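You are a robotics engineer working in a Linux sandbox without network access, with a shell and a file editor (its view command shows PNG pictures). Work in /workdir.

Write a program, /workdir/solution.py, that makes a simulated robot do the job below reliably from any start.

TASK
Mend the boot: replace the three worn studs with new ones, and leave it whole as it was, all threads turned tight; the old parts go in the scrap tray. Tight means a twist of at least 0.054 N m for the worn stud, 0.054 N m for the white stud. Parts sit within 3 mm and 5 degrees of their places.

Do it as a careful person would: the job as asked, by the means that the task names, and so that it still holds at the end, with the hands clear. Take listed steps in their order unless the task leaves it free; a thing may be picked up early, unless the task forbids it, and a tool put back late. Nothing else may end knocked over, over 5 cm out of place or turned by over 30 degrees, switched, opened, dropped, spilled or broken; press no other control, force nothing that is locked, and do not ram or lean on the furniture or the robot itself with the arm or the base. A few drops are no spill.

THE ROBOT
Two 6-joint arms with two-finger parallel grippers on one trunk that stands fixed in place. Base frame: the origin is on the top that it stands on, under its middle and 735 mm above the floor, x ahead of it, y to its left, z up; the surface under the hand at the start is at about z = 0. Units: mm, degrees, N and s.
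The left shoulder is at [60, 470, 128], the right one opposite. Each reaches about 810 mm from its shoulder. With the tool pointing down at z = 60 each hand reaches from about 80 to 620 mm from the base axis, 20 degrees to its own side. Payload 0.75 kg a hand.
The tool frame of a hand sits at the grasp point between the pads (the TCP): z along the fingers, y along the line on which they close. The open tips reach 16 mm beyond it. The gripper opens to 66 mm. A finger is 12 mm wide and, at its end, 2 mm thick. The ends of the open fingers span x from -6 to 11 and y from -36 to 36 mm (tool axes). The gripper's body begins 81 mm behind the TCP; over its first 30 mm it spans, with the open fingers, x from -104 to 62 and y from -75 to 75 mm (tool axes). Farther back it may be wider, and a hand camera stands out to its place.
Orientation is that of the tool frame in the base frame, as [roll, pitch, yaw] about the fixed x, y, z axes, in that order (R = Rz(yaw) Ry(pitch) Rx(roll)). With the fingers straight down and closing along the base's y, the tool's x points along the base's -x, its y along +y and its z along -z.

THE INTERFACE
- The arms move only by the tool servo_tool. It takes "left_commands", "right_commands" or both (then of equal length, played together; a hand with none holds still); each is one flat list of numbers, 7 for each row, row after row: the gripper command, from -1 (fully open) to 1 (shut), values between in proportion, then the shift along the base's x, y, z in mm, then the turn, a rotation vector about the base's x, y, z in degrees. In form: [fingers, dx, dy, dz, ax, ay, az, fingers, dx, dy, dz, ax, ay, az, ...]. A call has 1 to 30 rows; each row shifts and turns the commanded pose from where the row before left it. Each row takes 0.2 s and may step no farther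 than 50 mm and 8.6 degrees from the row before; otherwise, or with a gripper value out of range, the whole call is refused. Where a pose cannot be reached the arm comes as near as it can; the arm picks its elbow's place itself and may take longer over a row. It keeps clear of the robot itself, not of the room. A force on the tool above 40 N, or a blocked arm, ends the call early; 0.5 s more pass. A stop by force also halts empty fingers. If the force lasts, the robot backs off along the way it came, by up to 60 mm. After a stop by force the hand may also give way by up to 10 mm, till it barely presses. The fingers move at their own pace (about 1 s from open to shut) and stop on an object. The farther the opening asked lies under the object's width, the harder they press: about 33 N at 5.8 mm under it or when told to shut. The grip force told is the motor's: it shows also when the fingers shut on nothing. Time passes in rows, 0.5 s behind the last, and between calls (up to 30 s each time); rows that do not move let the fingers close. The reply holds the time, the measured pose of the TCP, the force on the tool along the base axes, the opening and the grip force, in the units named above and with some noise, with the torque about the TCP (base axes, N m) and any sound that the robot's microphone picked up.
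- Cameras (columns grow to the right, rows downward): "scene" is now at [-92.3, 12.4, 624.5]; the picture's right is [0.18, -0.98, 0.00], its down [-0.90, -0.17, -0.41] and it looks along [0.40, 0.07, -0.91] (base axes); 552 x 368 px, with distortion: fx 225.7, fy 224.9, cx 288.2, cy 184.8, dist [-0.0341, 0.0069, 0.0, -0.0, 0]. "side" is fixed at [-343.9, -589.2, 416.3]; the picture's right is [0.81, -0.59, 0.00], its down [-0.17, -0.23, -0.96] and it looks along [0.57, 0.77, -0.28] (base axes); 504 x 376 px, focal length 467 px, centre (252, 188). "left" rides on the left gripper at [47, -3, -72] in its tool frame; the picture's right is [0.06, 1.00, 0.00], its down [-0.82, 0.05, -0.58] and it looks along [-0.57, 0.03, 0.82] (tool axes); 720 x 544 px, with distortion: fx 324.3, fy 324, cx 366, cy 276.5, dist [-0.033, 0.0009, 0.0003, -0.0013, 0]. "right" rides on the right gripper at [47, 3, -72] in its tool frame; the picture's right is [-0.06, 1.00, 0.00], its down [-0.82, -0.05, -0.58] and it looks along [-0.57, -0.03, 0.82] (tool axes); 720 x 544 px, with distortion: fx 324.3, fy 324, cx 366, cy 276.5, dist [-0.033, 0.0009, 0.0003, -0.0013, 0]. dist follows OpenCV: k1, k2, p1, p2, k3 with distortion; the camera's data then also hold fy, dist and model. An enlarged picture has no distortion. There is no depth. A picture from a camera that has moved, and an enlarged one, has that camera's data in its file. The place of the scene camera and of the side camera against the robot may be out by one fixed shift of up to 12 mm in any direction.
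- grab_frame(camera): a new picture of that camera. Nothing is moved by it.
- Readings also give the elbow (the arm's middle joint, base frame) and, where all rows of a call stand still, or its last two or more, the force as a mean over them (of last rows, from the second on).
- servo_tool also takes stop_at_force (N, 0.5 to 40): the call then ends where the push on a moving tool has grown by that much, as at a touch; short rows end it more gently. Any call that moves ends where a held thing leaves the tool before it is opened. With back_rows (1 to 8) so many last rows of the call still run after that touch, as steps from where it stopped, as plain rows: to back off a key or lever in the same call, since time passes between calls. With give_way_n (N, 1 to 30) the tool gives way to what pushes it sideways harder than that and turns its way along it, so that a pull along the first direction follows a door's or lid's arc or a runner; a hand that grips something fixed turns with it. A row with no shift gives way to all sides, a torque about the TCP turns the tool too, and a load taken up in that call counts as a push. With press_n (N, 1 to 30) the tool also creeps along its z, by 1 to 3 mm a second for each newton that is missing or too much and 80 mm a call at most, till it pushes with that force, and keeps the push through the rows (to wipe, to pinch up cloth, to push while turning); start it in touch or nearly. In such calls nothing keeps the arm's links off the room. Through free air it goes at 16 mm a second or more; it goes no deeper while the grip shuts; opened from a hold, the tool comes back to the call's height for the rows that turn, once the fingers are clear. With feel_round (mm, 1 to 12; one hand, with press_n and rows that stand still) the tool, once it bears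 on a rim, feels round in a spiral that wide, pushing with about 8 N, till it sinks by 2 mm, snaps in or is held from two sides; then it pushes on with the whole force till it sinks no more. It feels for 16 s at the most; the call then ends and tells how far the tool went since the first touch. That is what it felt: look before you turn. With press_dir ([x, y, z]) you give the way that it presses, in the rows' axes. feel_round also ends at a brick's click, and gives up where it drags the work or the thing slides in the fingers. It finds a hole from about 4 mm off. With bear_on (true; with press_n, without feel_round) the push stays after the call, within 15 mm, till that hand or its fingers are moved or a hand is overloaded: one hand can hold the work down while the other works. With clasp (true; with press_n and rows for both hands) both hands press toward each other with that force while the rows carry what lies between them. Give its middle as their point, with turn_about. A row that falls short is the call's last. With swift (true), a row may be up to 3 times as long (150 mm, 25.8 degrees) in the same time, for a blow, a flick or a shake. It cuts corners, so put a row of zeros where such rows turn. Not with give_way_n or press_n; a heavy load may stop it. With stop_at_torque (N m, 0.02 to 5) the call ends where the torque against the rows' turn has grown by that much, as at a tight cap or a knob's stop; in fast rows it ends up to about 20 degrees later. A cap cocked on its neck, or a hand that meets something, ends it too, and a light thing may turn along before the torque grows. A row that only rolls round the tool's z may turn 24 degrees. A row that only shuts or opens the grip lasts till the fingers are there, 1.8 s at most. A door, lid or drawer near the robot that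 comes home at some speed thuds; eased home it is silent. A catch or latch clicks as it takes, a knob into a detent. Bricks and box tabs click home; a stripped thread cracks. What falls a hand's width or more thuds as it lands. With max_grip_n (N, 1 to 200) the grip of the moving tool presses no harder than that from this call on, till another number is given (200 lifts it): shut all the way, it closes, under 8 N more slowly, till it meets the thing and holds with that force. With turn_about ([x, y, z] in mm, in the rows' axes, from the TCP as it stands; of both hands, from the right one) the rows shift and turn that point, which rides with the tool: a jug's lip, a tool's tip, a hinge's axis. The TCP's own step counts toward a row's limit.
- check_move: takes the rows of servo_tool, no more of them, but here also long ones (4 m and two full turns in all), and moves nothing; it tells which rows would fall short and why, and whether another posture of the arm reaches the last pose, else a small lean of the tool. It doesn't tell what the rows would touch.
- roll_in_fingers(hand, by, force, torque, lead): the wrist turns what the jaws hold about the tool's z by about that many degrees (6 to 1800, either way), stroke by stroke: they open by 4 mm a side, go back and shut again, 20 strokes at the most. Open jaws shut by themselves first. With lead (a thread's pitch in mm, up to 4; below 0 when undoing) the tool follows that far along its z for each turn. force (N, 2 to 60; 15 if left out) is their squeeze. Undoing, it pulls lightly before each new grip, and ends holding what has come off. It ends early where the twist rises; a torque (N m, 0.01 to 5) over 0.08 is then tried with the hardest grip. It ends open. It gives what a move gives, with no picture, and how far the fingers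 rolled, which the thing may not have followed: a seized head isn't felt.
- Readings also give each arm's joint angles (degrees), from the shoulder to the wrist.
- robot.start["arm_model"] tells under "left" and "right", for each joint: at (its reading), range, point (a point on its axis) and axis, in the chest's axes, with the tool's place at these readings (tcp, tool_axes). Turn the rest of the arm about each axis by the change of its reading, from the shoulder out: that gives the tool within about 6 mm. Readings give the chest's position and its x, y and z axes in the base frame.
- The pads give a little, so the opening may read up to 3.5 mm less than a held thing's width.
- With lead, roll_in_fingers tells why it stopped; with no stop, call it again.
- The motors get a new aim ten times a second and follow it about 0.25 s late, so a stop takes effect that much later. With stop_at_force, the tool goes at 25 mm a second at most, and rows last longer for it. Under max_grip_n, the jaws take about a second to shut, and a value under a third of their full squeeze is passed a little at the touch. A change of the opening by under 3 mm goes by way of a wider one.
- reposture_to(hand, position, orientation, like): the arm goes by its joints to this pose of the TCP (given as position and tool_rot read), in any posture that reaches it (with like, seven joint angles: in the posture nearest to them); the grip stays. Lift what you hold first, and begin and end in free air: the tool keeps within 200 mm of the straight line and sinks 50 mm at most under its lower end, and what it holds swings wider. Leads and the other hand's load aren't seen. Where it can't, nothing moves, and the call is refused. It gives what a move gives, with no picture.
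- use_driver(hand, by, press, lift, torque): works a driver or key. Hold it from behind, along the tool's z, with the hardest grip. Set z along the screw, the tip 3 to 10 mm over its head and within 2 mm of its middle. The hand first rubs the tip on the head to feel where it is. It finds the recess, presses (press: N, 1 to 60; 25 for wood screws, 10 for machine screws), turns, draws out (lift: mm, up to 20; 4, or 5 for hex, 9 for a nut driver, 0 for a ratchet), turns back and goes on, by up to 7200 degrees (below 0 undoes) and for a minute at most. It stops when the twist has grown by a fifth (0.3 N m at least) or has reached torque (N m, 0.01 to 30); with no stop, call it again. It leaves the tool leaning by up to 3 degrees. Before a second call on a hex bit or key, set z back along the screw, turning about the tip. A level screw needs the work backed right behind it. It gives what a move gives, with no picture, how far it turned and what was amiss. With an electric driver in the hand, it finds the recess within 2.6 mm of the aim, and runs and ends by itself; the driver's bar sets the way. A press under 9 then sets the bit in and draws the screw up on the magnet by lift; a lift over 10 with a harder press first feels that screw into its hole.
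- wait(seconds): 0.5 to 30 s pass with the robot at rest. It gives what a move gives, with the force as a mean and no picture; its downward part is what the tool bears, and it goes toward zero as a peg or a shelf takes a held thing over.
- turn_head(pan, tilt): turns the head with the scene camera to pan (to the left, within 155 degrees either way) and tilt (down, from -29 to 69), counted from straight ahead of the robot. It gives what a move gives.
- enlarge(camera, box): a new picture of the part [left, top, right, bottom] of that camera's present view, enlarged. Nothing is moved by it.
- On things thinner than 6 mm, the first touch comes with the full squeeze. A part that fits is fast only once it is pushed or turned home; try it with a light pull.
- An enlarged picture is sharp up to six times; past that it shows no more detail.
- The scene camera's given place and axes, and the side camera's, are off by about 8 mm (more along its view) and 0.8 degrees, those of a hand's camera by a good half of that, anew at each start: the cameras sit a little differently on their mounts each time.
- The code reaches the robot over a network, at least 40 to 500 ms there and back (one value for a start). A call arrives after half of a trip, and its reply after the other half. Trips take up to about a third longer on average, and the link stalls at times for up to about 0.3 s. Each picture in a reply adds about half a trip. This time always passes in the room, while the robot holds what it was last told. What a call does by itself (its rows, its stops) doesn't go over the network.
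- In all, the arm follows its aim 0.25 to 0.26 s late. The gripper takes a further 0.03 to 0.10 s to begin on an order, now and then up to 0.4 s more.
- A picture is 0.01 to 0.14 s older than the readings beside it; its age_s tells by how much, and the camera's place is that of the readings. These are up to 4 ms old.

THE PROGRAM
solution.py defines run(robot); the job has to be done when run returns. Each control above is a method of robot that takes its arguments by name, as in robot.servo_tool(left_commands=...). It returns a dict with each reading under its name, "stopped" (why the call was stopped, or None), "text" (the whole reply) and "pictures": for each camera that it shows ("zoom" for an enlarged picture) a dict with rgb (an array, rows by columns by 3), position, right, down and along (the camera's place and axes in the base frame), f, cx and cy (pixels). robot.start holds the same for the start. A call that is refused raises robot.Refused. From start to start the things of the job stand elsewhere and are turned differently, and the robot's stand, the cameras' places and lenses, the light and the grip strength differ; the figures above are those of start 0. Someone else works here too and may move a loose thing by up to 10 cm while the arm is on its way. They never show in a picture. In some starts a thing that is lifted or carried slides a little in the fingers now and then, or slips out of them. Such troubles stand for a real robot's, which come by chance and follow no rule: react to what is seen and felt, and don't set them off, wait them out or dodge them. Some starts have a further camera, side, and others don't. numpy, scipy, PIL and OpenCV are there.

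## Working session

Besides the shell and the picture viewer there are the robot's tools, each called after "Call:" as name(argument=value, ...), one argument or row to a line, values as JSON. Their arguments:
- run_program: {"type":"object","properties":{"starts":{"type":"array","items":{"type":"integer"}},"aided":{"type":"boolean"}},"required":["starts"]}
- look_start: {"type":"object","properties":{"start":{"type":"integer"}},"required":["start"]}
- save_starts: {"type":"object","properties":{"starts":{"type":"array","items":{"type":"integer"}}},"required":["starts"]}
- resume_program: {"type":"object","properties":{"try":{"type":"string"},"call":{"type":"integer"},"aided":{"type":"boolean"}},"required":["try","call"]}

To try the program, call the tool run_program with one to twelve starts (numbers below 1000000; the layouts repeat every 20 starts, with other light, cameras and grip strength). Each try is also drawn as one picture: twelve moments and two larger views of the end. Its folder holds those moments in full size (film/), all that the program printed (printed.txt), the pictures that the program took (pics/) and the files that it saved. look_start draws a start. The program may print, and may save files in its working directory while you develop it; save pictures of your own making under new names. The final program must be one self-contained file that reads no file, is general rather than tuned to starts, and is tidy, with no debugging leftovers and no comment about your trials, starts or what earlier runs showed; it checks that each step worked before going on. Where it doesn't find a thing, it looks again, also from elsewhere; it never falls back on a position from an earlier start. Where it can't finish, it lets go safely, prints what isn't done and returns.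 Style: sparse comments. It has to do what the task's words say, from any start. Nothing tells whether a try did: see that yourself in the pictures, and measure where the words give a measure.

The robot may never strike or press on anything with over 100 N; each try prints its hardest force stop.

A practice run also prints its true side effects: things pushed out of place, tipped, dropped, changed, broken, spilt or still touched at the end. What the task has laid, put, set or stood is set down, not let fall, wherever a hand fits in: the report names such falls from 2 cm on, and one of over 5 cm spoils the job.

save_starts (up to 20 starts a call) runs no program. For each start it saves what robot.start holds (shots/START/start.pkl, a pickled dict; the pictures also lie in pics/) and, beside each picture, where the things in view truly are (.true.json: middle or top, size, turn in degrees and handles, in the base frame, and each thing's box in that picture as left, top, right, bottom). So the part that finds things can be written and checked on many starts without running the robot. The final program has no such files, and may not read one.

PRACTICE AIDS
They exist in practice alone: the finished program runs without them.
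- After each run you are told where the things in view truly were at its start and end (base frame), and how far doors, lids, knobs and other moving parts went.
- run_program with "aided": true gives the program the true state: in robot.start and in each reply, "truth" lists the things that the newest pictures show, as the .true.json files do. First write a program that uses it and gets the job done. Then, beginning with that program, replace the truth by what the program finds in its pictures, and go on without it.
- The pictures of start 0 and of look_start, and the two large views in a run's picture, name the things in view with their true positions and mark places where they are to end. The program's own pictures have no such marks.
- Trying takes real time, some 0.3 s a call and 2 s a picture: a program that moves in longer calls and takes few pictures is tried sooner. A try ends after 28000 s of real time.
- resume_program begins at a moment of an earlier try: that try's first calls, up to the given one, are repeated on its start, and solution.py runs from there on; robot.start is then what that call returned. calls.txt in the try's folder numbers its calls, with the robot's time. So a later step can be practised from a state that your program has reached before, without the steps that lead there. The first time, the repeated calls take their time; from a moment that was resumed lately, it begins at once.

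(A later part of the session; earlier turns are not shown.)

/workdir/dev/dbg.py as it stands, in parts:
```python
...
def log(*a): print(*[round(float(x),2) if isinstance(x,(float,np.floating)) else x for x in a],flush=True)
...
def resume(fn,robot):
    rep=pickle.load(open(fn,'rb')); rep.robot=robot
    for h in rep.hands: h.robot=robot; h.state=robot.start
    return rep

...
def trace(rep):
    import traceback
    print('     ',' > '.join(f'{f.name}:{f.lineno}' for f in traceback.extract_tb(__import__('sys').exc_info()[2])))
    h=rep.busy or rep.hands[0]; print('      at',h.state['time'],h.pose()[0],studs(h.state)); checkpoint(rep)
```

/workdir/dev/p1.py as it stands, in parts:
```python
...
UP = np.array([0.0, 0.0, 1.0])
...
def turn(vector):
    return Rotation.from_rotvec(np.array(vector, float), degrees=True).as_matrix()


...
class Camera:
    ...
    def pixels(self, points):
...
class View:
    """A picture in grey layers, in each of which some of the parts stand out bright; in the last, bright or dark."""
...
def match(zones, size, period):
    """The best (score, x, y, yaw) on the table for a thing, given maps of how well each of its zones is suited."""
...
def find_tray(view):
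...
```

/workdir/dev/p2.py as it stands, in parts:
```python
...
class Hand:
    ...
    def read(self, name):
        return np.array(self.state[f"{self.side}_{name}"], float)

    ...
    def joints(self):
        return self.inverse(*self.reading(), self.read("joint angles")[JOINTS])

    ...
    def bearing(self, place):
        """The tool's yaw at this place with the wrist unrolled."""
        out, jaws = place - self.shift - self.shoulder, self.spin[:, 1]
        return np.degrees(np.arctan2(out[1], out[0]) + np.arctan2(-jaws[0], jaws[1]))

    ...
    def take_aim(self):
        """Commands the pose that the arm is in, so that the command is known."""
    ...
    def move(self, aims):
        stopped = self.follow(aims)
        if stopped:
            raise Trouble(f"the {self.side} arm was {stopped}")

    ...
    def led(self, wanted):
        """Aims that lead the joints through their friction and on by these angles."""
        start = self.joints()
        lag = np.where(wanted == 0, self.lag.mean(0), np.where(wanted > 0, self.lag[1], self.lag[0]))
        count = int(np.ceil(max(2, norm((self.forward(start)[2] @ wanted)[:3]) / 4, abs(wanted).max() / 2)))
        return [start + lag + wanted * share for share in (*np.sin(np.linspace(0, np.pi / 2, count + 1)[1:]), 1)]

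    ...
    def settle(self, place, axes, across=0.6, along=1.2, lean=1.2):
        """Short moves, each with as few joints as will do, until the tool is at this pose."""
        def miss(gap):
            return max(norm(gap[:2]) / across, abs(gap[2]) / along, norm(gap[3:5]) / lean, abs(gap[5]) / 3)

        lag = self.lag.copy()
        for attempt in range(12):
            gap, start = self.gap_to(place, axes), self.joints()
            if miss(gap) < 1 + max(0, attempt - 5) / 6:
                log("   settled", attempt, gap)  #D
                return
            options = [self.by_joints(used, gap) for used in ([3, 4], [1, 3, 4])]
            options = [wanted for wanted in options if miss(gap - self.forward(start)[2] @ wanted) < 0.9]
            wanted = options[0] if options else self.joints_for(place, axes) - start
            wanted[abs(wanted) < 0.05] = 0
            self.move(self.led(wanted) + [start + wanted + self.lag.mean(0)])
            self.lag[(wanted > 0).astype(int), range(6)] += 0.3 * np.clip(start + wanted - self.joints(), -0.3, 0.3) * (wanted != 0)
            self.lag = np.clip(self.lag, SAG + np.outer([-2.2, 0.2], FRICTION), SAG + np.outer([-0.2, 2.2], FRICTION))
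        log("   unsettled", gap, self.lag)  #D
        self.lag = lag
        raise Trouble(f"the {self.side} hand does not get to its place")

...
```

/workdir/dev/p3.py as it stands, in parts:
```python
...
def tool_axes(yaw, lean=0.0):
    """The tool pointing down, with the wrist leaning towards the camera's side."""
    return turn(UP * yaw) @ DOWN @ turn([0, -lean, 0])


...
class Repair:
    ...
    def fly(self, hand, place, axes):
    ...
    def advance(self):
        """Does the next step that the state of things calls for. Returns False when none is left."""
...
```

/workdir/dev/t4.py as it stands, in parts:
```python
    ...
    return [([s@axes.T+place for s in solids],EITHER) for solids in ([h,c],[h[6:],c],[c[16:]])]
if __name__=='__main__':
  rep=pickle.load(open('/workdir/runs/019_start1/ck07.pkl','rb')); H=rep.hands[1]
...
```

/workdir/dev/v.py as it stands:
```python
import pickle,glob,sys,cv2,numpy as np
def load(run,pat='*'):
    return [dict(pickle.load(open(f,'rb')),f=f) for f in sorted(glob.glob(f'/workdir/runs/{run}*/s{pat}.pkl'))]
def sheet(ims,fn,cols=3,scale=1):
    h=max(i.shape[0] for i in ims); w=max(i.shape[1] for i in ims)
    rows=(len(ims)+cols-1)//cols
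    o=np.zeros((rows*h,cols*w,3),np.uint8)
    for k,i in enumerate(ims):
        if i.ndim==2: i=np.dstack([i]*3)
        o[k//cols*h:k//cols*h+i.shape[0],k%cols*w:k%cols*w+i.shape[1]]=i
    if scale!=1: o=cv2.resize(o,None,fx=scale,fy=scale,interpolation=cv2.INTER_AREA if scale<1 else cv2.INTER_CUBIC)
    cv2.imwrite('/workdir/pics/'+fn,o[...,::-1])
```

```bash
cd /workdir; python3 - <<'E'
import re
s=open('dev/p2.py').read()
s=s.replace("""            self.move(self.led(wanted) + [start + wanted + self.lag.mean(0)])
""","""            self.move(self.led(wanted) + [start + wanted + self.lag.mean(0)])
            log("      try", attempt, gap[:3], "want", wanted, "got", self.joints() - start, "lag", self.lag[:, 1], "F", self.read("wrist_force"), "q", start[1:3])  #D
""")
open('dev/p2.py','w').write(s)
s=open('dev/dbg.py').read()
s+='''
def auto_resume(robot,table):
    t=robot.start['time']; fn=min(table,key=lambda e:abs(e[0]-t))[1]; print('resume',t,fn)
    return resume('/workdir/runs/'+fn,robot)
'''
open('dev/dbg.py','w').write(s)
E
cat > solution.py <<'E'
import sys; sys.path.insert(0,'/workdir/dev')
from p3 import *
def run(robot):
    rep=auto_resume(robot,[(198.4,'022_start0/ck02.pkl'),(493.2,'022_start7/ck07.pkl'),(470.7,'022_start22/ck07.pkl'),(195.8,'022_start43/ck02.pkl')])
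    try: rep.advance()
    except Trouble as t: print('TROUBLE',t); trace(rep)
E
grep -E " 198.4 " runs/022_start0/calls.txt; grep -E " 470.7 " runs/022_start22/calls.txt;  grep -E " 195.8 " runs/022_start43/calls.txt; grep -E " 493.2 " runs/022_start7/calls.txt
```

```text
107 198.4 s servo_tool
281 470.7 s servo_tool
108 195.8 s servo_tool
240 493.2 s servo_tool
```

Call:
resume_program(
  try="022_start0",
  call=107,
  aided=true,
)

```text
start 0: the program ran to its end; ended at 375 s after 111 calls; force stops 0; side effects: worn stud0 is still touched; picture: runs/023_start0/film.png
truly, at the start (base frame, mm): white stud middle [147.0, -161.0, 31.0], turned -90.0 degrees; white stud middle [186.0, -48.0, 140.0], turned -90.0 degrees; white stud middle [128.0, 10.0, 140.0], turned -90.0 degrees; white stud middle [147.0, -208.0, 31.0], turned -90.0 degrees; white stud middle [147.0, -255.0, 31.0], turned -90.0 degrees; white stud middle [178.0, 140.0, 140.0], turned -90.0 degrees; worn stud middle [134.0, -48.0, 137.0], turned -90.0 degrees; worn stud middle [186.0, 10.0, 137.0], turned -90.0 degrees; worn stud middle [135.0, 140.0, 137.0], turned -90.0 degrees; scrap tray top [157.0, 287.0, 12.0], turned -87.0 degrees; boot stand middle [157.0, 42.0, 71.0], turned -90.0 degrees; stud leaflet middle [419.0, -56.0, 133.0], turned -99.0 degrees; stud block middle [147.0, -208.0, 16.0], turned -90.0 degrees; red work board middle [157.0, 42.0, 4.0], turned -90.0 degrees; scrap tray middle [157.0, 287.0, 19.0], turned -87.0 degrees
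truly, at the end (base frame, mm): white stud middle [147.0, -161.0, 31.0], turned -90.0 degrees; white stud middle [186.0, -49.0, 140.0], turned -90.0 degrees; white stud middle [128.0, 9.0, 140.0], turned -90.0 degrees; white stud middle [147.0, -208.0, 31.0], turned -90.0 degrees; white stud middle [147.0, -255.0, 31.0], turned -90.0 degrees; white stud middle [178.0, 139.0, 140.0], turned -90.0 degrees; worn stud middle [134.0, -52.0, 182.0], turned -82.0 degrees; worn stud middle [160.0, 308.0, 20.0], turned 98.0 degrees; worn stud middle [135.0, 139.0, 137.0], turned -90.0 degrees; scrap tray top [157.0, 287.0, 12.0], turned -87.0 degrees; boot stand middle [157.0, 41.0, 71.0], turned -90.0 degrees; red work board middle [157.0, 42.0, 4.0], turned -90.0 degrees; stud block middle [147.0, -208.0, 16.0], turned -90.0 degrees; stud leaflet middle [419.0, -56.0, 133.0], turned -99.0 degrees; scrap tray middle [157.0, 287.0, 19.0], turned -87.0 degrees
.58 0.  ] got [ 0.02 -0.03 -0.27  0.1   0.48  0.02] lag [-2.33 -0.73] F [-0.4  0.7 -1.9] q [35.22 52.63]
   settled 8 [ 0.12  1.28 -0.96 -0.03 -0.07  0.31]
look left boot [-0.08  0.18  0.04  0.07  0.04  0.04] 0.73 -> [-9.72  0.48  2.29] [-0.31 -0.33 -0.35]
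      pic 8
      try 0 [ 0.2   1.1  -0.99] want [ 0.    0.    0.   -0.11  0.3   0.  ] got [ 0.01  0.05 -0.69 -0.09  0.7  -0.19] lag [-2.33 -0.73] F [-0.9  3.4 -0.8] q [35.19 52.36]
      try 1 [ 0.    0.9  -4.19] want [0.   0.46 0.   0.   0.32 0.  ] got [-0.02  0.73 -0.78  0.02  0.71 -0.32] lag [-2.33 -0.73] F [ 0.2 -2.8 -0.1] q [35.24 51.67]
      try 2 [-0.2   1.2  -1.59] want [ 0.   -1.2   2.39  0.   -2.03  0.77] got [ 0.03 -0.83  1.29 -0.04 -1.58  0.53] lag [-2.33 -0.77] F [-0.4  2.8 -2.3] q [35.97 50.89]
      try 3 [-0.2   2.2  -2.39] want [0.   0.26 0.   0.   0.67 0.  ] got [-0.01  0.4  -0.98  0.03  1.25 -0.  ] lag [-2.33 -0.77] F [-0.9  9.3 -3.3] q [35.14 52.18]
      try 4 [ 0.    1.2  -3.89] want [ 0.   -0.78  2.09  0.   -1.7   0.24] got [-0.   -0.38  1.16 -0.03 -1.45 -0.01] lag [-2.33 -0.77] F [-0.1  3.9 -2.8] q [35.54 51.2 ]
      try 5 [-0.3   2.3  -1.29] want [0.   0.14 0.   0.   0.68 0.  ] got [ 0.01  0.37 -1.2  -0.07  1.32  0.  ] lag [-2.33 -0.77] F [ 0.9 -6.3  2.3] q [35.16 52.36]
      try 6 [-0.4   1.7  -4.19] want [ 0.   -0.76  2.13  0.08 -1.58  0.25] got [ 0.06 -0.26  0.99  0.2  -1.19  0.07] lag [-2.33 -0.77] F [  2.2 -12.1   2.6] q [35.53 51.16]
      try 7 [ 0.7   2.7  -1.39] want [ 0.    0.15  0.   -0.32  0.75  0.  ] got [-0.01 -0.02 -0.4  -0.29  0.93 -0.22] lag [-2.33 -0.77] F [-1.3  6.7 -4.1] q [35.27 52.15]
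      try 8 [-0.1   0.6  -3.69] want [0.   0.41 0.   0.   0.23 0.  ] got [ 0.    0.5  -0.79  0.14  0.56 -0.09] lag [-2.33 -0.72] F [ 0.4 -5.7  2.2] q [35.24 51.75]
      try 9 [ 0.3   1.5  -3.29] want [-0.07 -0.98  2.33  0.   -1.88  0.49] got [-0.01 -0.54  1.52  0.15 -1.74  0.29] lag [-2.33 -0.74] F [ 0.8 -6.2  0.8] q [35.75 50.96]
      try 10 [ 0.6   2.5  -0.29] want [ 0.    0.    0.   -0.28  0.68  0.  ] got [ 0.02 -0.1  -0.13 -0.34  0.65 -0.09] lag [-2.33 -0.74] F [-0.2  6.6 -3.7] q [35.2  52.47]
   settled 11 [-0.1   0.5  -1.89 -0.2   0.19  0.37]
closed 15.4 19.8 [-0.9   0.8  -3.29 -0.14  0.11  0.27] 7.62 4.19 [('worn ', [134.0, -49.0, 142.0], -23.0, 0)]
stroke 301 5.0 15.4 -0.04 [-0.78 -1.66  7.39] 370.8 [('worn ', [134.0, -49.0, 142.0], -82.0, 1)]
      HELD 372.2 w 15.4 slide,tilt (np.float64(-0.5), 2) [127.98 -45.12 166.59]
   push 8.0 9.2 15.4
   push 8.0 9.6 15.4
```

Call:
resume_program(
  try="022_start7",
  call=240,
  aided=true,
)

```text
start 7: the program ran to its end; ended at 529 s after 20 calls; force stops 0; side effects: none; picture: runs/024_start7/film.png
truly, at the start (base frame, mm): white stud middle [247.0, -161.0, 31.0], turned -90.0 degrees; white stud middle [286.0, -48.0, 140.0], turned -90.0 degrees; white stud middle [228.0, 10.0, 140.0], turned -90.0 degrees; white stud middle [247.0, -208.0, 31.0], turned -90.0 degrees; white stud middle [247.0, -255.0, 31.0], turned -90.0 degrees; white stud middle [278.0, 140.0, 140.0], turned -90.0 degrees; worn stud middle [234.0, -48.0, 137.0], turned -90.0 degrees; worn stud middle [286.0, 10.0, 137.0], turned -90.0 degrees; worn stud middle [235.0, 140.0, 137.0], turned -90.0 degrees; scrap tray top [384.0, 110.0, 9.0], turned -76.0 degrees; boot stand middle [257.0, 42.0, 71.0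], turned -90.0 degrees; stud block middle [247.0, -208.0, 16.0], turned -90.0 degrees; red work board middle [257.0, 42.0, 4.0], turned -90.0 degrees; scrap tray middle [385.0, 110.0, 16.0], turned -76.0 degrees; stud leaflet middle [567.0, 112.0, 133.0], turned -93.0 degrees
truly, at the end (base frame, mm): white stud middle [247.0, -161.0, 31.0], turned -90.0 degrees; white stud middle [286.0, -48.0, 140.0], turned -90.0 degrees; white stud middle [228.0, 10.0, 140.0], turned -90.0 degrees; white stud middle [247.0, -208.0, 31.0], turned -90.0 degrees; white stud middle [286.0, 10.0, 144.0], turned -174.0 degrees; white stud middle [278.0, 140.0, 140.0], turned -90.0 degrees; worn stud middle [403.0, 95.0, 15.0], turned 116.0 degrees; worn stud middle [408.0, 141.0, 15.0], turned 87.0 degrees; worn stud middle [399.0, 117.0, 16.0], turned 126.0 degrees; scrap tray top [384.0, 110.0, 9.0], turned -76.0 degrees; boot stand middle [257.0, 42.0, 71.0], turned -90.0 degrees; red work board middle [257.0, 42.0, 4.0], turned -90.0 degrees; scrap tray middle [385.0, 110.0, 16.0], turned -76.0 degrees; stud block middle [247.0, -208.0, 16.0], turned -90.0 degrees; stud leaflet middle [567.0, 112.0, 133.0], turned -93.0 degrees
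 boot [ 0.18  0.59 -0.22 -0.1   0.29  0.31] 0.94 -> [0.18 0.59 0.62] [-0.51 -1.9   0.14]
      pic 1
   colour [ 29. -32.] None [-0.09 -0.1  -0.16] [ 0.49  0.35 -0.35] -0.32
      try 0 [ -1.66  -0.24 -18.47] want [ 0.48 -2.34  7.87 -0.94 -5.64 -0.15] got [ 0.39 -1.36  7.66 -0.93 -5.58 -0.4 ] lag [-1.55 -0.16] F [ 7.7 15.9  3.6] q [41.62 32.73]
      try 1 [-1.16 -0.64  8.03] want [ 0.   -0.86  0.    0.22  0.14  0.  ] got [-0.02 -0.22 -0.34  0.13  0.37  0.02] lag [-1.64 -0.16] F [ 1.8  3.6 -0.2] q [40.25 40.4 ]
      try 2 [-0.66 -0.24  4.23] want [ 0.   -0.46  0.    0.14  0.    0.  ] got [ 0.01  0.02 -0.33  0.23  0.31 -0.04] lag [-1.73 -0.16] F [4.6 7.6 3.2] q [40.03 40.06]
   settled 3 [ 0.24 -0.44  2.63  0.41 -0.6  -0.27]
   load (np.float64(2.25), 0) [-0.13 -0.13  0.08 -0.1   0.18 -0.3 ] 0.81 [ 0.95  0.13 19.66] 0.1
look right boot [ 0.1  -0.02  0.21  0.12 -0.05  0.2 ] 0.94 -> [0.28 0.57 0.83] [-0.38 -1.95  0.34]
      pic 2
      try 0 [ 0.25 -0.65 -9.17] want [ 0.   -1.55  4.56 -0.06 -3.69  0.11] got [-0.02 -1.2   4.31 -0.17 -3.61  0.25] lag [-1.82 -0.16] F [ 5.  10.   3.2] q [40.05 39.72]
      try 1 [-0.45 -0.45  2.03] want [ 0.   -0.22  0.    0.06  0.14  0.  ] got [ 0.02  0.03 -0.74  0.09  0.66  0.05] lag [-1.91 -0.16] F [ -4.9 -10.7  -3.4] q [38.85 44.04]
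   settled 2 [ 0.05 -0.45 -1.57  0.15 -0.04  0.14]
   load (np.float64(2.25), 0) [-0.12 -0.16  0.07 -0.12  0.08 -0.18] 0.71 [ 0.95  0.16 19.67] 0.0
look right boot [ 0.11 -0.22 -0.14 -0.09  0.09  0.03] 0.91 -> [0.38 0.35 0.69] [-0.48 -1.85  0.37]
      pic 3
      try 0 [-0.01 -0.24 -3.92] want [0.   0.42 0.   0.   0.14 0.  ] got [ 0.    0.65 -0.72 -0.01  0.65 -0.09] lag [-1.98 -0.16] F [ -5.4 -10.7  -3.8] q [38.88 43.3 ]
      try 1 [-0.11 -0.34 -1.62] want [ 0.   -1.28  2.6   0.08 -2.23 -0.14] got [-0.05 -0.52  1.81  0.15 -1.61 -0.38] lag [-1.98 -0.23] F [ 6.2 12.7  5.1] q [39.53 42.57]
      try 2 [-0.11 -0.54  2.98] want [ 0.   -0.32  0.    0.    0.11  0.  ] got [-0.02 -0.05 -0.01  0.09  0.01 -0.11] lag [-2.07 -0.23] F [ 1.8  4.5 -0.8] q [39.01 44.39]
      try 3 [-0.01 -0.54  2.48] want [ 0.   -0.27  0.   -0.06  0.1   0.  ] got [ 0.01 -0.16 -0.43 -0.1   0.41  0.01] lag [-2.16 -0.23] F [1.6 3.7 1.7] q [38.96 44.38]
   settled 4 [-0.11 -0.14 -1.22  0.3  -0.22 -0.35]
   push -9.7 -4.4 15.4
pressed [-0.21 -0.44 -0.32  1.03 -0.56 -0.36] [('white', [286.0, 10.0, 145.0], -25.0, 0)]
stroke -150 4.18 15.4 -0.05 [0.99 0.21 8.29] 524.3 [('white', [286.0, 10.0, 144.0], -174.0, 0)]
   push 8.0 0.2 15.4
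```

Call:
resume_program(
  try="022_start22",
  call=281,
  aided=true,
)

```text
start 22: the program ran to its end; ended at 499 s after 21 calls; force stops 0; side effects: none; picture: runs/025_start22/film.png
truly, at the start (base frame, mm): white stud middle [247.0, -161.0, 31.0], turned -90.0 degrees; white stud middle [286.0, -48.0, 140.0], turned -90.0 degrees; white stud middle [228.0, 10.0, 140.0], turned -90.0 degrees; white stud middle [247.0, -208.0, 31.0], turned -90.0 degrees; white stud middle [247.0, -255.0, 31.0], turned -90.0 degrees; white stud middle [278.0, 140.0, 140.0], turned -90.0 degrees; worn stud middle [234.0, -48.0, 137.0], turned -90.0 degrees; worn stud middle [286.0, 10.0, 137.0], turned -90.0 degrees; worn stud middle [235.0, 140.0, 137.0], turned -90.0 degrees; scrap tray top [257.0, 287.0, 12.0], turned -87.0 degrees; boot stand middle [257.0, 42.0, 71.0], turned -90.0 degrees; stud block middle [247.0, -208.0, 16.0], turned -90.0 degrees; red work board middle [257.0, 42.0, 4.0], turned -90.0 degrees; stud leaflet middle [534.0, -20.0, 133.0], turned -80.0 degrees; scrap tray middle [257.0, 287.0, 19.0], turned -87.0 degrees
truly, at the end (base frame, mm): white stud middle [247.0, -161.0, 31.0], turned -90.0 degrees; white stud middle [286.0, -48.0, 140.0], turned -90.0 degrees; white stud middle [228.0, 10.0, 140.0], turned -90.0 degrees; white stud middle [247.0, -208.0, 31.0], turned -90.0 degrees; white stud middle [286.0, 10.0, 144.0], turned -171.0 degrees; white stud middle [278.0, 140.0, 140.0], turned -90.0 degrees; worn stud middle [275.0, 278.0, 21.0], turned 106.0 degrees; worn stud middle [248.0, 319.0, 21.0], turned 109.0 degrees; worn stud middle [251.0, 283.0, 21.0], turned 102.0 degrees; scrap tray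 top [257.0, 288.0, 12.0], turned -87.0 degrees; boot stand middle [257.0, 42.0, 71.0], turned -90.0 degrees; red work board middle [257.0, 42.0, 4.0], turned -90.0 degrees; stud leaflet middle [534.0, -20.0, 133.0], turned -80.0 degrees; stud block middle [247.0, -208.0, 16.0], turned -90.0 degrees; scrap tray middle [257.0, 288.0, 19.0], turned -87.0 degrees
 0.  ] got [ 0.66 -0.3   5.08 -1.36 -4.21  0.13] lag [-1.55  0.14] F [-0.3 -2.5 -1.6] q [37.76 38.84]
   settled 1 [ 0.18  0.06  2.92  0.17 -0.05  0.18]
   load (np.float64(1.5), 0) [-0.29 -0.1   1.   -0.28  0.95  0.09] 0.68 [ 0.97  0.1  18.21] 0.6
look right boot [ 0.13  0.1   0.62  0.04 -0.17  0.31] 0.96 -> [-0.77 -0.69 -3.44] [-3.57 -3.09  3.23]
      pic 2
      try 0 [ 0.26 -0.3  -8.96] want [-0.23 -0.73  3.04  0.5  -2.55 -0.5 ] got [-0.22 -0.47  3.64  0.53 -3.01 -0.27] lag [-1.55  0.14] F [ 6.6 13.6  7.6] q [37.46 43.92]
      try 1 [ 0.16 -0.1   5.54] want [ 0.   -0.6   0.   -0.05 -0.09  0.  ] got [ 0.03 -0.38  0.67 -0.06 -0.6   0.  ] lag [-1.63  0.14] F [4.1 9.2 1.8] q [36.99 47.56]
      try 2 [ 0.26 -0.    5.54] want [ 0.   -0.6   0.   -0.07 -0.13  0.  ] got [ 0.02 -0.34  0.57 -0.15 -0.5  -0.  ] lag [-1.69  0.14] F [ 5.2 11.4  2.6] q [36.61 48.23]
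      try 3 [0.06 0.3  5.44] want [ 0.   -0.58  0.    0.   -0.18  0.  ] got [-0.01 -0.55  0.98  0.06 -0.92 -0.03] lag [-1.77  0.14] F [ 4.9 10.   3.1] q [36.28 48.8 ]
      try 4 [0.26 0.3  5.44] want [-0.05  1.   -2.81  0.12  2.48 -0.21] got [-0.05  1.16 -2.05  0.16  1.99 -0.38] lag [-1.78  0.14] F [ 3.4  7.7 -0.2] q [35.73 49.78]
      try 5 [0.36 0.3  5.44] want [ 0.   -0.59  0.   -0.06 -0.22  0.  ] got [ 0.04 -0.61  0.48 -0.08 -0.64  0.04] lag [-1.78  0.1 ] F [3.8 8.9 3. ] q [36.89 47.73]
      HELD 490.1 w 15.4 slide,tilt (np.float64(2.3), 0) [279.13  12.31 160.46]
      try 6 [ 0.26 -0.1   2.34] want [ 0.   -0.25  0.   -0.08 -0.05  0.  ] got [-0.03 -0.16  0.36 -0.23 -0.19  0.05] lag [-1.78  0.1 ] F [-1.6 -3.8 -2.3] q [36.28 48.22]
      try 7 [-0.44  0.8   2.74] want [ 0.   -0.29  0.    0.21 -0.2   0.  ] got [-0.01 -0.09  0.3   0.35 -0.41 -0.01] lag [-1.8  0.1] F [ 4.6 11.   1.9] q [36.11 48.57]
      try 8 [ 0.36 -0.1   3.44] want [ 0.   -0.37  0.   -0.11 -0.08  0.  ] got [ 0.01 -0.32  0.37 -0.06 -0.36  0.  ] lag [-1.87  0.1 ] F [ 6.1 11.5  4. ] q [36.03 48.88]
   settled 9 [ 0.26 -0.    2.44 -0.77  0.33  0.04]
   load (np.float64(2.25), 0) [-0.66 -0.02  1.42 -0.06  0.93 -0.05] 0.66 [ 1.34  0.02 18.55] 0.6
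look right boot [ 0.1  -0.21 -0.86 -0.07 -0.12  0.32] 0.91 -> [-0.67 -0.9  -4.31] [-3.63 -3.22  3.55]
      pic 3
   settled 0 [-0.14  0.45  1.14 -0.68  0.46  0.05]
   push -7.4 -3.2 15.4
pressed [ 0.06  0.35  0.84 -0.62  0.38  0.04] [('white', [286.0, 10.0, 145.0], -21.0, 0)]
stroke -150 4.18 15.4 0.06 [-0.06  0.16  6.19] 496.4 [('white', [286.0, 10.0, 144.0], -171.0, 0)]
   push 8.0 0.5 15.4
```

```bash
cd /workdir; cat > solution.py <<'E'
import sys; sys.path.insert(0,'/workdir/dev')
from p3 import *
def probe(h,tag):
    out=[]
    for sgn in (1,-1,1,-1):
        start=h.joints(); w=np.array([0,1,1.5,0,1.5,0])*sgn*np.array([1,-1,1,1,-1,1])
        h.move([start+np.array([0,-.9,-.4,0,0,0])+w*k for k in (.5,1,1.5,2,2)])
        out.append((h.aim-h.joints())[[1,2,4]])
    log(tag,'aim-q',*out,'q',h.joints()[[1,2,4]])
def run(robot):
    rep=auto_resume(robot,[(198.4,'022_start0/ck02.pkl'),(493.2,'022_start7/ck07.pkl'),(470.7,'022_start22/ck07.pkl'),(195.8,'022_start43/ck02.pkl')])
    h=rep.busy
    seat=rep.boot.seats[0 if h.side=='left' else 3]
    h.shift,h.spin=rep.boot.frames[h.side]
    rep.fly(h,seat.place+UP*45,tool_axes(h.bearing(seat.place)))
    probe(h,'before')
    h.take_aim()
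    probe(h,'after ')
    rep.fly(h,seat.place+UP*150,tool_axes(h.bearing(seat.place)))
    print(h.state['text'])
    rep.fly(h,seat.place+UP*45,tool_axes(h.bearing(seat.place)))
    probe(h,'after high')
    h.take_aim()
    probe(h,'resync')
    if h.side=='left':
        p=rep.tray[0]+UP*100; a=tool_axes(h.bearing(p)); 
        rep.fly(h,p,a); print(h.state['text'])
        rep.fly(h,seat.place+UP*45,tool_axes(h.bearing(seat.place)))
        probe(h,'after tray')
E
```

```text
(no output)
```

Call:
resume_program(
  try="022_start0",
  call=107,
  aided=true,
)

```text
start 0: the program ran to its end; ended at 259 s after 34 calls; force stops 0; side effects: none; picture: runs/026_start0/film.png
truly, at the start (base frame, mm): white stud middle [147.0, -161.0, 31.0], turned -90.0 degrees; white stud middle [186.0, -48.0, 140.0], turned -90.0 degrees; white stud middle [128.0, 10.0, 140.0], turned -90.0 degrees; white stud middle [147.0, -208.0, 31.0], turned -90.0 degrees; white stud middle [147.0, -255.0, 31.0], turned -90.0 degrees; white stud middle [178.0, 140.0, 140.0], turned -90.0 degrees; worn stud middle [134.0, -48.0, 137.0], turned -90.0 degrees; worn stud middle [186.0, 10.0, 137.0], turned -90.0 degrees; worn stud middle [135.0, 140.0, 137.0], turned -90.0 degrees; scrap tray top [157.0, 287.0, 12.0], turned -87.0 degrees; boot stand middle [157.0, 42.0, 71.0], turned -90.0 degrees; stud leaflet middle [419.0, -56.0, 133.0], turned -99.0 degrees; stud block middle [147.0, -208.0, 16.0], turned -90.0 degrees; red work board middle [157.0, 42.0, 4.0], turned -90.0 degrees; scrap tray middle [157.0, 287.0, 19.0], turned -87.0 degrees
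truly, at the end (base frame, mm): white stud middle [147.0, -161.0, 31.0], turned -90.0 degrees; white stud middle [186.0, -48.0, 140.0], turned -90.0 degrees; white stud middle [128.0, 10.0, 140.0], turned -90.0 degrees; white stud middle [147.0, -208.0, 31.0], turned -90.0 degrees; white stud middle [147.0, -255.0, 31.0], turned -90.0 degrees; white stud middle [178.0, 140.0, 140.0], turned -90.0 degrees; worn stud middle [134.0, -48.0, 137.0], turned -90.0 degrees; worn stud middle [160.0, 308.0, 20.0], turned 98.0 degrees; worn stud middle [135.0, 140.0, 137.0], turned -90.0 degrees; scrap tray top [157.0, 287.0, 12.0], turned -87.0 degrees; boot stand middle [157.0, 42.0, 71.0], turned -90.0 degrees; red work board middle [157.0, 42.0, 4.0], turned -90.0 degrees; stud block middle [147.0, -208.0, 16.0], turned -90.0 degrees; stud leaflet middle [419.0, -56.0, 133.0], turned -99.0 degrees; scrap tray middle [157.0, 287.0, 19.0], turned -87.0 degrees
resume 198.4 022_start0/ck02.pkl
before aim-q [-2.87  1.19 -1.12] [-0.77  0.   -0.13] [-2.89  1.23 -0.94] [-0.8   0.06 -0.16] q [ 40.86  41.55 101.23]
after  aim-q [-2.06 -0.3  -0.15] [-0.07 -1.49  0.66] [-1.86 -0.29  0.04] [-0.08 -1.33  0.6 ] q [ 41.43  43.16 100.26]
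time: 220.9
left_position: [137.9, -43.9, 272.3]
left_tool_rot: [-179.3, 8.1, 98.8]
left_wrist_force: [1.3, -9.8, 2.0]
left_torque: [0.11, 0.01, 0.01]
left_grip_width: 25.3
left_grip_force: 0.1
left_joint angles: [81.1, 35.6, 0.0, 28.2, 0.7, 108.2, 0.1]
left_elbow: [94.0, 249.9, 337.0]
right_position: [296.9, -439.4, 262.1]
right_tool_rot: [178.1, 0.1, 177.5]
right_wrist_force: [0.0, 0.6, 0.5]
right_torque: [0.0, -0.02, -0.01]
right_grip_width: 65.9
right_grip_force: 0.1
right_joint angles: [5.8, -22.7, 0.0, 106.2, 1.9, 96.2, 8.4]
right_elbow: [-0.1, -476.0, 427.9]
left joints allow a turn about the tool's z of: [170.0, -170.0]
chest position: [0.1, -0.1, 128.1]
chest axes: [[1.0, 0.0, 0.0], [0.0, 1.0, 0.0], [0.0, 0.0, 1.0]]
head pan, tilt: [-0.1, 61.9]
after high aim-q [-2.05 -0.17 -0.28] [-0.32 -0.84  0.16] [-2.44  0.41 -0.57] [-0.05 -1.45  0.7 ] q [37.75 47.08 98.31]
resync aim-q [-2.25  0.07 -0.33] [-0.11 -1.25  0.45] [-2.11 -0.07 -0.22] [-0.63 -0.38 -0.08] q [39.36 46.88 98.79]
time: 245.5
left_position: [162.4, 295.3, 101.9]
left_tool_rot: [-179.5, -15.5, 120.4]
left_wrist_force: [2.1, -3.1, 1.8]
left_torque: [0.19, 0.12, 0.0]
left_grip_width: 25.3
left_grip_force: 0.0
left_joint angles: [59.2, -13.1, 0.0, 130.8, 0.4, 77.8, -0.5]
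left_elbow: [55.1, 479.0, 433.9]
right_position: [296.9, -439.3, 262.1]
right_tool_rot: [178.1, 0.1, 177.5]
right_wrist_force: [0.3, 0.0, -0.7]
right_torque: [0.01, 0.0, 0.01]
right_grip_width: 65.9
right_grip_force: 0.1
right_joint angles: [5.8, -22.7, 0.0, 106.2, 1.9, 96.2, 8.4]
right_elbow: [-0.1, -476.0, 427.9]
left joints allow a turn about the tool's z of: [170.0, -170.0]
chest position: [0.1, -0.1, 128.1]
chest axes: [[1.0, 0.0, 0.0], [0.0, 1.0, 0.0], [0.0, 0.0, 1.0]]
head pan, tilt: [-0.1, 61.9]
after tray aim-q [-1.99 -0.35 -0.16] [ 0.04 -1.48  0.65] [-2.01 -0.37 -0.02] [ 0.12 -1.68  0.66] q [37.09 48.28 97.76]
```

Call:
resume_program(
  try="022_start22",
  call=281,
  aided=true,
)

```text
start 22: the program ran to its end; ended at 511 s after 25 calls; force stops 0; side effects: boot stud4 is still touched; picture: runs/027_start22/film.png
truly, at the start (base frame, mm): white stud middle [247.0, -161.0, 31.0], turned -90.0 degrees; white stud middle [286.0, -48.0, 140.0], turned -90.0 degrees; white stud middle [228.0, 10.0, 140.0], turned -90.0 degrees; white stud middle [247.0, -208.0, 31.0], turned -90.0 degrees; white stud middle [247.0, -255.0, 31.0], turned -90.0 degrees; white stud middle [278.0, 140.0, 140.0], turned -90.0 degrees; worn stud middle [234.0, -48.0, 137.0], turned -90.0 degrees; worn stud middle [286.0, 10.0, 137.0], turned -90.0 degrees; worn stud middle [235.0, 140.0, 137.0], turned -90.0 degrees; scrap tray top [257.0, 287.0, 12.0], turned -87.0 degrees; boot stand middle [257.0, 42.0, 71.0], turned -90.0 degrees; stud block middle [247.0, -208.0, 16.0], turned -90.0 degrees; red work board middle [257.0, 42.0, 4.0], turned -90.0 degrees; stud leaflet middle [534.0, -20.0, 133.0], turned -80.0 degrees; scrap tray middle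 [257.0, 287.0, 19.0], turned -87.0 degrees
truly, at the end (base frame, mm): white stud middle [247.0, -161.0, 31.0], turned -90.0 degrees; white stud middle [286.0, -48.0, 140.0], turned -90.0 degrees; white stud middle [228.0, 10.0, 140.0], turned -90.0 degrees; white stud middle [247.0, -208.0, 31.0], turned -90.0 degrees; white stud middle [286.0, 10.0, 145.0], turned -82.0 degrees; white stud middle [278.0, 140.0, 140.0], turned -90.0 degrees; worn stud middle [275.0, 278.0, 21.0], turned 106.0 degrees; worn stud middle [248.0, 319.0, 21.0], turned 109.0 degrees; worn stud middle [251.0, 283.0, 21.0], turned 102.0 degrees; scrap tray top [257.0, 288.0, 12.0], turned -87.0 degrees; boot stand middle [257.0, 42.0, 71.0], turned -90.0 degrees; red work board middle [257.0, 42.0, 4.0], turned -90.0 degrees; stud leaflet middle [534.0, -20.0, 133.0], turned -80.0 degrees; stud block middle [247.0, -208.0, 16.0], turned -90.0 degrees; scrap tray middle [257.0, 288.0, 19.0], turned -87.0 degrees
resume 470.7 022_start22/ck07.pkl
      HELD 473.0 w 15.4 slide,tilt (np.float64(-0.4), 1) [ 235.7  -253.4   199.85]
      HELD 475.8 w 15.4 slide,tilt (np.float64(4.4), 0) [278.9   10.3  204.55]
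before aim-q [-1.9  -0.57 -0.23] [-0.21 -1.12  0.93] [-1.44  0.01 -0.66] [-0.18 -1.15  0.93] q [38.55 44.3  96.95]
after  aim-q [-1.46  0.07 -0.7 ] [-0.45 -0.68  0.53] [-1.48  0.1  -0.72] [-0.45 -0.67  0.53] q [38.91 43.68 97.5 ]
      HELD 494.0 w 15.4 slide,tilt (np.float64(6.5), 13) [280.4   15.1  270.55]
time: 494.0
left_position: [301.6, 431.1, 263.2]
left_tool_rot: [-176.7, 0.9, -178.6]
left_wrist_force: [0.8, -0.3, 0.5]
left_torque: [-0.03, 0.04, -0.01]
left_grip_width: 25.5
left_grip_force: 0.0
left_joint angles: [6.6, -22.2, 0.0, 105.7, 3.1, 95.2, 8.2]
left_elbow: [1.9, 477.0, 428.1]
right_position: [280.4, 15.1, 274.4]
right_tool_rot: [175.6, 11.7, -115.4]
right_wrist_force: [3.5, 8.3, 1.5]
right_torque: [-0.12, -0.01, -0.03]
right_grip_width: 15.4
right_grip_force: 16.9
right_joint angles: [63.9, 35.7, 0.0, 28.1, 4.7, 104.6, 0.5]
right_elbow: [158.1, -269.0, 337.1]
right joints allow a turn about the tool's z of: [170.0, -170.0]
chest position: [-0.1, -0.1, 128.1]
chest axes: [[1.0, 0.0, 0.0], [0.0, 1.0, 0.0], [0.0, 0.0, 1.0]]
head pan, tilt: [0.0, 61.9]
      HELD 495.8 w 15.4 slide,tilt (np.float64(4.7), 5) [279.7   11.6  210.95]
      HELD 498.9 w 15.4 slide,tilt (np.float64(4.6), 0) [280.8   15.   160.75]
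after high aim-q [-2.79  1.11 -1.42] [-0.57 -0.46  0.43] [-2.06  1.12 -1.65] [-0.72 -0.18  0.2 ] q [ 40.74  40.3  100.07]
resync aim-q [-1.86  0.75 -1.39] [-0.53 -0.5   0.53] [-1.82  0.67 -1.35] [-0.34 -0.8   0.73] q [ 41.7   38.55 101.57]
```

```bash
cd /workdir/runs; python3 - <<'E'
import re,glob
seqs=[]
for f in sorted(glob.glob('02[12]_*/printed.txt')):
    cur=[];prev=''
    for l in open(f):
        m=re.match(r'   push 8.0 (\S+)',l)
        if m: cur.append(float(m.group(1)))
        elif 'HELD' in l: pass
        else:
            if cur: seqs.append((prev[:6],tuple(cur)))
            cur=[];prev=l
for k in ('stroke','closed'):
    print(k,sorted(s for p,s in seqs if p==k))
E
ls 022_start0/pics | head -5; ls 022_start0/pics | wc -l; cat ../dev/data.py | head -40; nproc; du -sh /workdir/runs
```

```text
stroke [(-0.3,), (-0.2,), (-0.2,), (-0.1,), (-0.1,), (-0.1,), (-0.1,), (-0.1,), (-0.1,), (0.0,), (0.0,), (0.0,), (0.0,), (0.0,), (0.0,), (0.1,), (0.1,), (0.1,), (0.1,), (0.1,), (0.1,), (0.1,), (0.2,), (0.2,), (0.2,), (0.2,), (0.2,), (0.2,), (0.2,), (0.2,), (0.2,), (0.3,), (0.3,), (0.3,), (0.3,), (0.3,), (0.3,), (0.4,), (0.4,), (0.5,), (0.5,), (0.5,), (1.8,), (2.5, 3.7), (3.8, 9.0), (4.8, 4.2), (5.3, 7.2), (5.8, 10.2), (5.9, 5.8), (5.9, 6.5), (6.1, 5.9), (6.4, 6.8), (6.6, 7.7), (6.8, 7.5), (7.0, 6.3), (7.2, 7.4), (7.2, 10.8), (7.4, 6.7), (7.6, 7.3), (7.8, 6.1), (7.8, 8.7), (8.1, 8.3), (8.2, 7.6), (8.4, 7.5), (8.4, 9.3), (8.4, 9.4), (8.5, 6.8), (8.6, 6.2), (8.6, 7.3), (9.1, 9.8), (9.4, 11.0), (9.6, 7.8), (9.6, 8.8), (9.7, 11.4), (10.0, 9.0), (10.1, 10.7), (10.4, 7.2), (10.7, 12.5), (10.9, 11.8), (12.8, 13.1), (13.5, 13.4)]
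closed [(8.8,), (9.0,), (9.1,), (9.3,), (9.3,), (9.9,), (10.0,), (10.4,), (10.5,), (10.6,), (10.7,), (10.8,), (10.8,), (11.1,), (11.1,), (11.1,), (11.4,), (11.6,), (11.7,), (11.8,), (12.1,), (12.9,), (13.4,), (13.7,), (14.0,)]
000_left.json
000_left.png
000_right.json
000_right.png
000_scene.json
206
import pickle,glob,sys; sys.path.insert(0,'/workdir/dev')
from v import *
np.set_printoptions(precision=2,suppress=True,linewidth=200)
DS={int(f.split('start')[1].split('/')[0]):pickle.load(open(f,'rb')) for f in sorted(glob.glob('/workdir/runs/017*/d.pkl'))}
def true(T,n): 
    x=[x for x in T if x['name']==n and 'centre' in x][0]; return np.array(x['centre']),x['yaw']
2
916M	/workdir/runs
```

```bash
cd /workdir; ls runs/022_start0/pics | sed -n 8,20p; cat runs/022_start0/pics/$(ls runs/022_start0/pics | grep left.json | sed -n 12p); echo; cat dev/v.py | head -40
```

```text
000_side.png
005_left.json
005_left.png
011_right.json
011_right.png
014_scene.json
014_scene.png
018_right.json
018_right.png
022_right.json
022_right.png
026_left.json
026_left.png
{"position": [225.9, -17.5, 220.5], "right": [-0.6551, -0.7555, -0.0101], "down": [-0.6105, 0.5214, 0.5962], "along": [-0.4452, 0.3967, -0.8028], "f": 324.3, "cx": 366.0, "cy": 276.5, "fy": 324.0, "dist": [-0.033, 0.0009, 0.0003, -0.0013, 0], "model": "radial", "age_s": 0.028}
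import pickle,glob,sys,cv2,numpy as np
def load(run,pat='*'):
    return [dict(pickle.load(open(f,'rb')),f=f) for f in sorted(glob.glob(f'/workdir/runs/{run}*/s{pat}.pkl'))]
def sheet(ims,fn,cols=3,scale=1):
    h=max(i.shape[0] for i in ims); w=max(i.shape[1] for i in ims)
    rows=(len(ims)+cols-1)//cols
    o=np.zeros((rows*h,cols*w,3),np.uint8)
    for k,i in enumerate(ims):
        if i.ndim==2: i=np.dstack([i]*3)
        o[k//cols*h:k//cols*h+i.shape[0],k%cols*w:k%cols*w+i.shape[1]]=i
    if scale!=1: o=cv2.resize(o,None,fx=scale,fy=scale,interpolation=cv2.INTER_AREA if scale<1 else cv2.INTER_CUBIC)
    cv2.imwrite('/workdir/pics/'+fn,o[...,::-1])
```

```bash
cd /workdir/dev; cat > t30.py <<'E'
import json,glob,pickle,cv2,numpy as np
from p1 import *
from v import sheet
out=[]
for d in sorted(glob.glob('/workdir/runs/02[12]_*')):
    for j in sorted(glob.glob(d+'/pics/*_left.json')):
        p=json.load(open(j))
        if not (285<p['position'][2]<330) or 'pics/00' in j: continue
        p['rgb']=cv2.imread(j[:-4]+'png')[...,::-1].copy()
        v=View(Camera(p)); s,x,y,yaw=find_tray(v)
        if s>0.35: out.append((j,p,(s,x,y,yaw)))
pickle.dump(out,open('trays.pkl','wb')); print(len(out))
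E
time python3 t30.py
cat > t31.py <<'E'
import pickle,cv2,numpy as np
from p1 import *
from v import sheet
D=pickle.load(open('trays.pkl','rb'))
def top(v,x,y,yaw,h=18):
    g=np.stack(np.meshgrid(np.arange(-48,48.),np.arange(-60,60.),indexing='ij'),-1)
    P=np.dstack([g@turn(UP*yaw)[:2,:2].T+[x,y],np.full(g.shape[:2],h)])
    px=v.camera.pixels(P).astype(np.float32)
    return cv2.remap(v.rgb,px[...,0],px[...,1],cv2.INTER_LINEAR)
if __name__=='__main__':
    ims=[]
    for j,p,(s,x,y,yaw) in D:
        im=top(View(Camera(p)),x,y,yaw).astype(np.uint8).copy()
        cv2.putText(im,j.split('/')[3][2:].replace('_start','-'),(2,10),0,0.35,(255,0,0))
        ims.append(im)
    sheet(ims,'a.png',cols=10,scale=1.3)
E
python3 t31.py
```

```text
75
real	1m32.715s
user	1m32.141s
sys	0m0.339s
```

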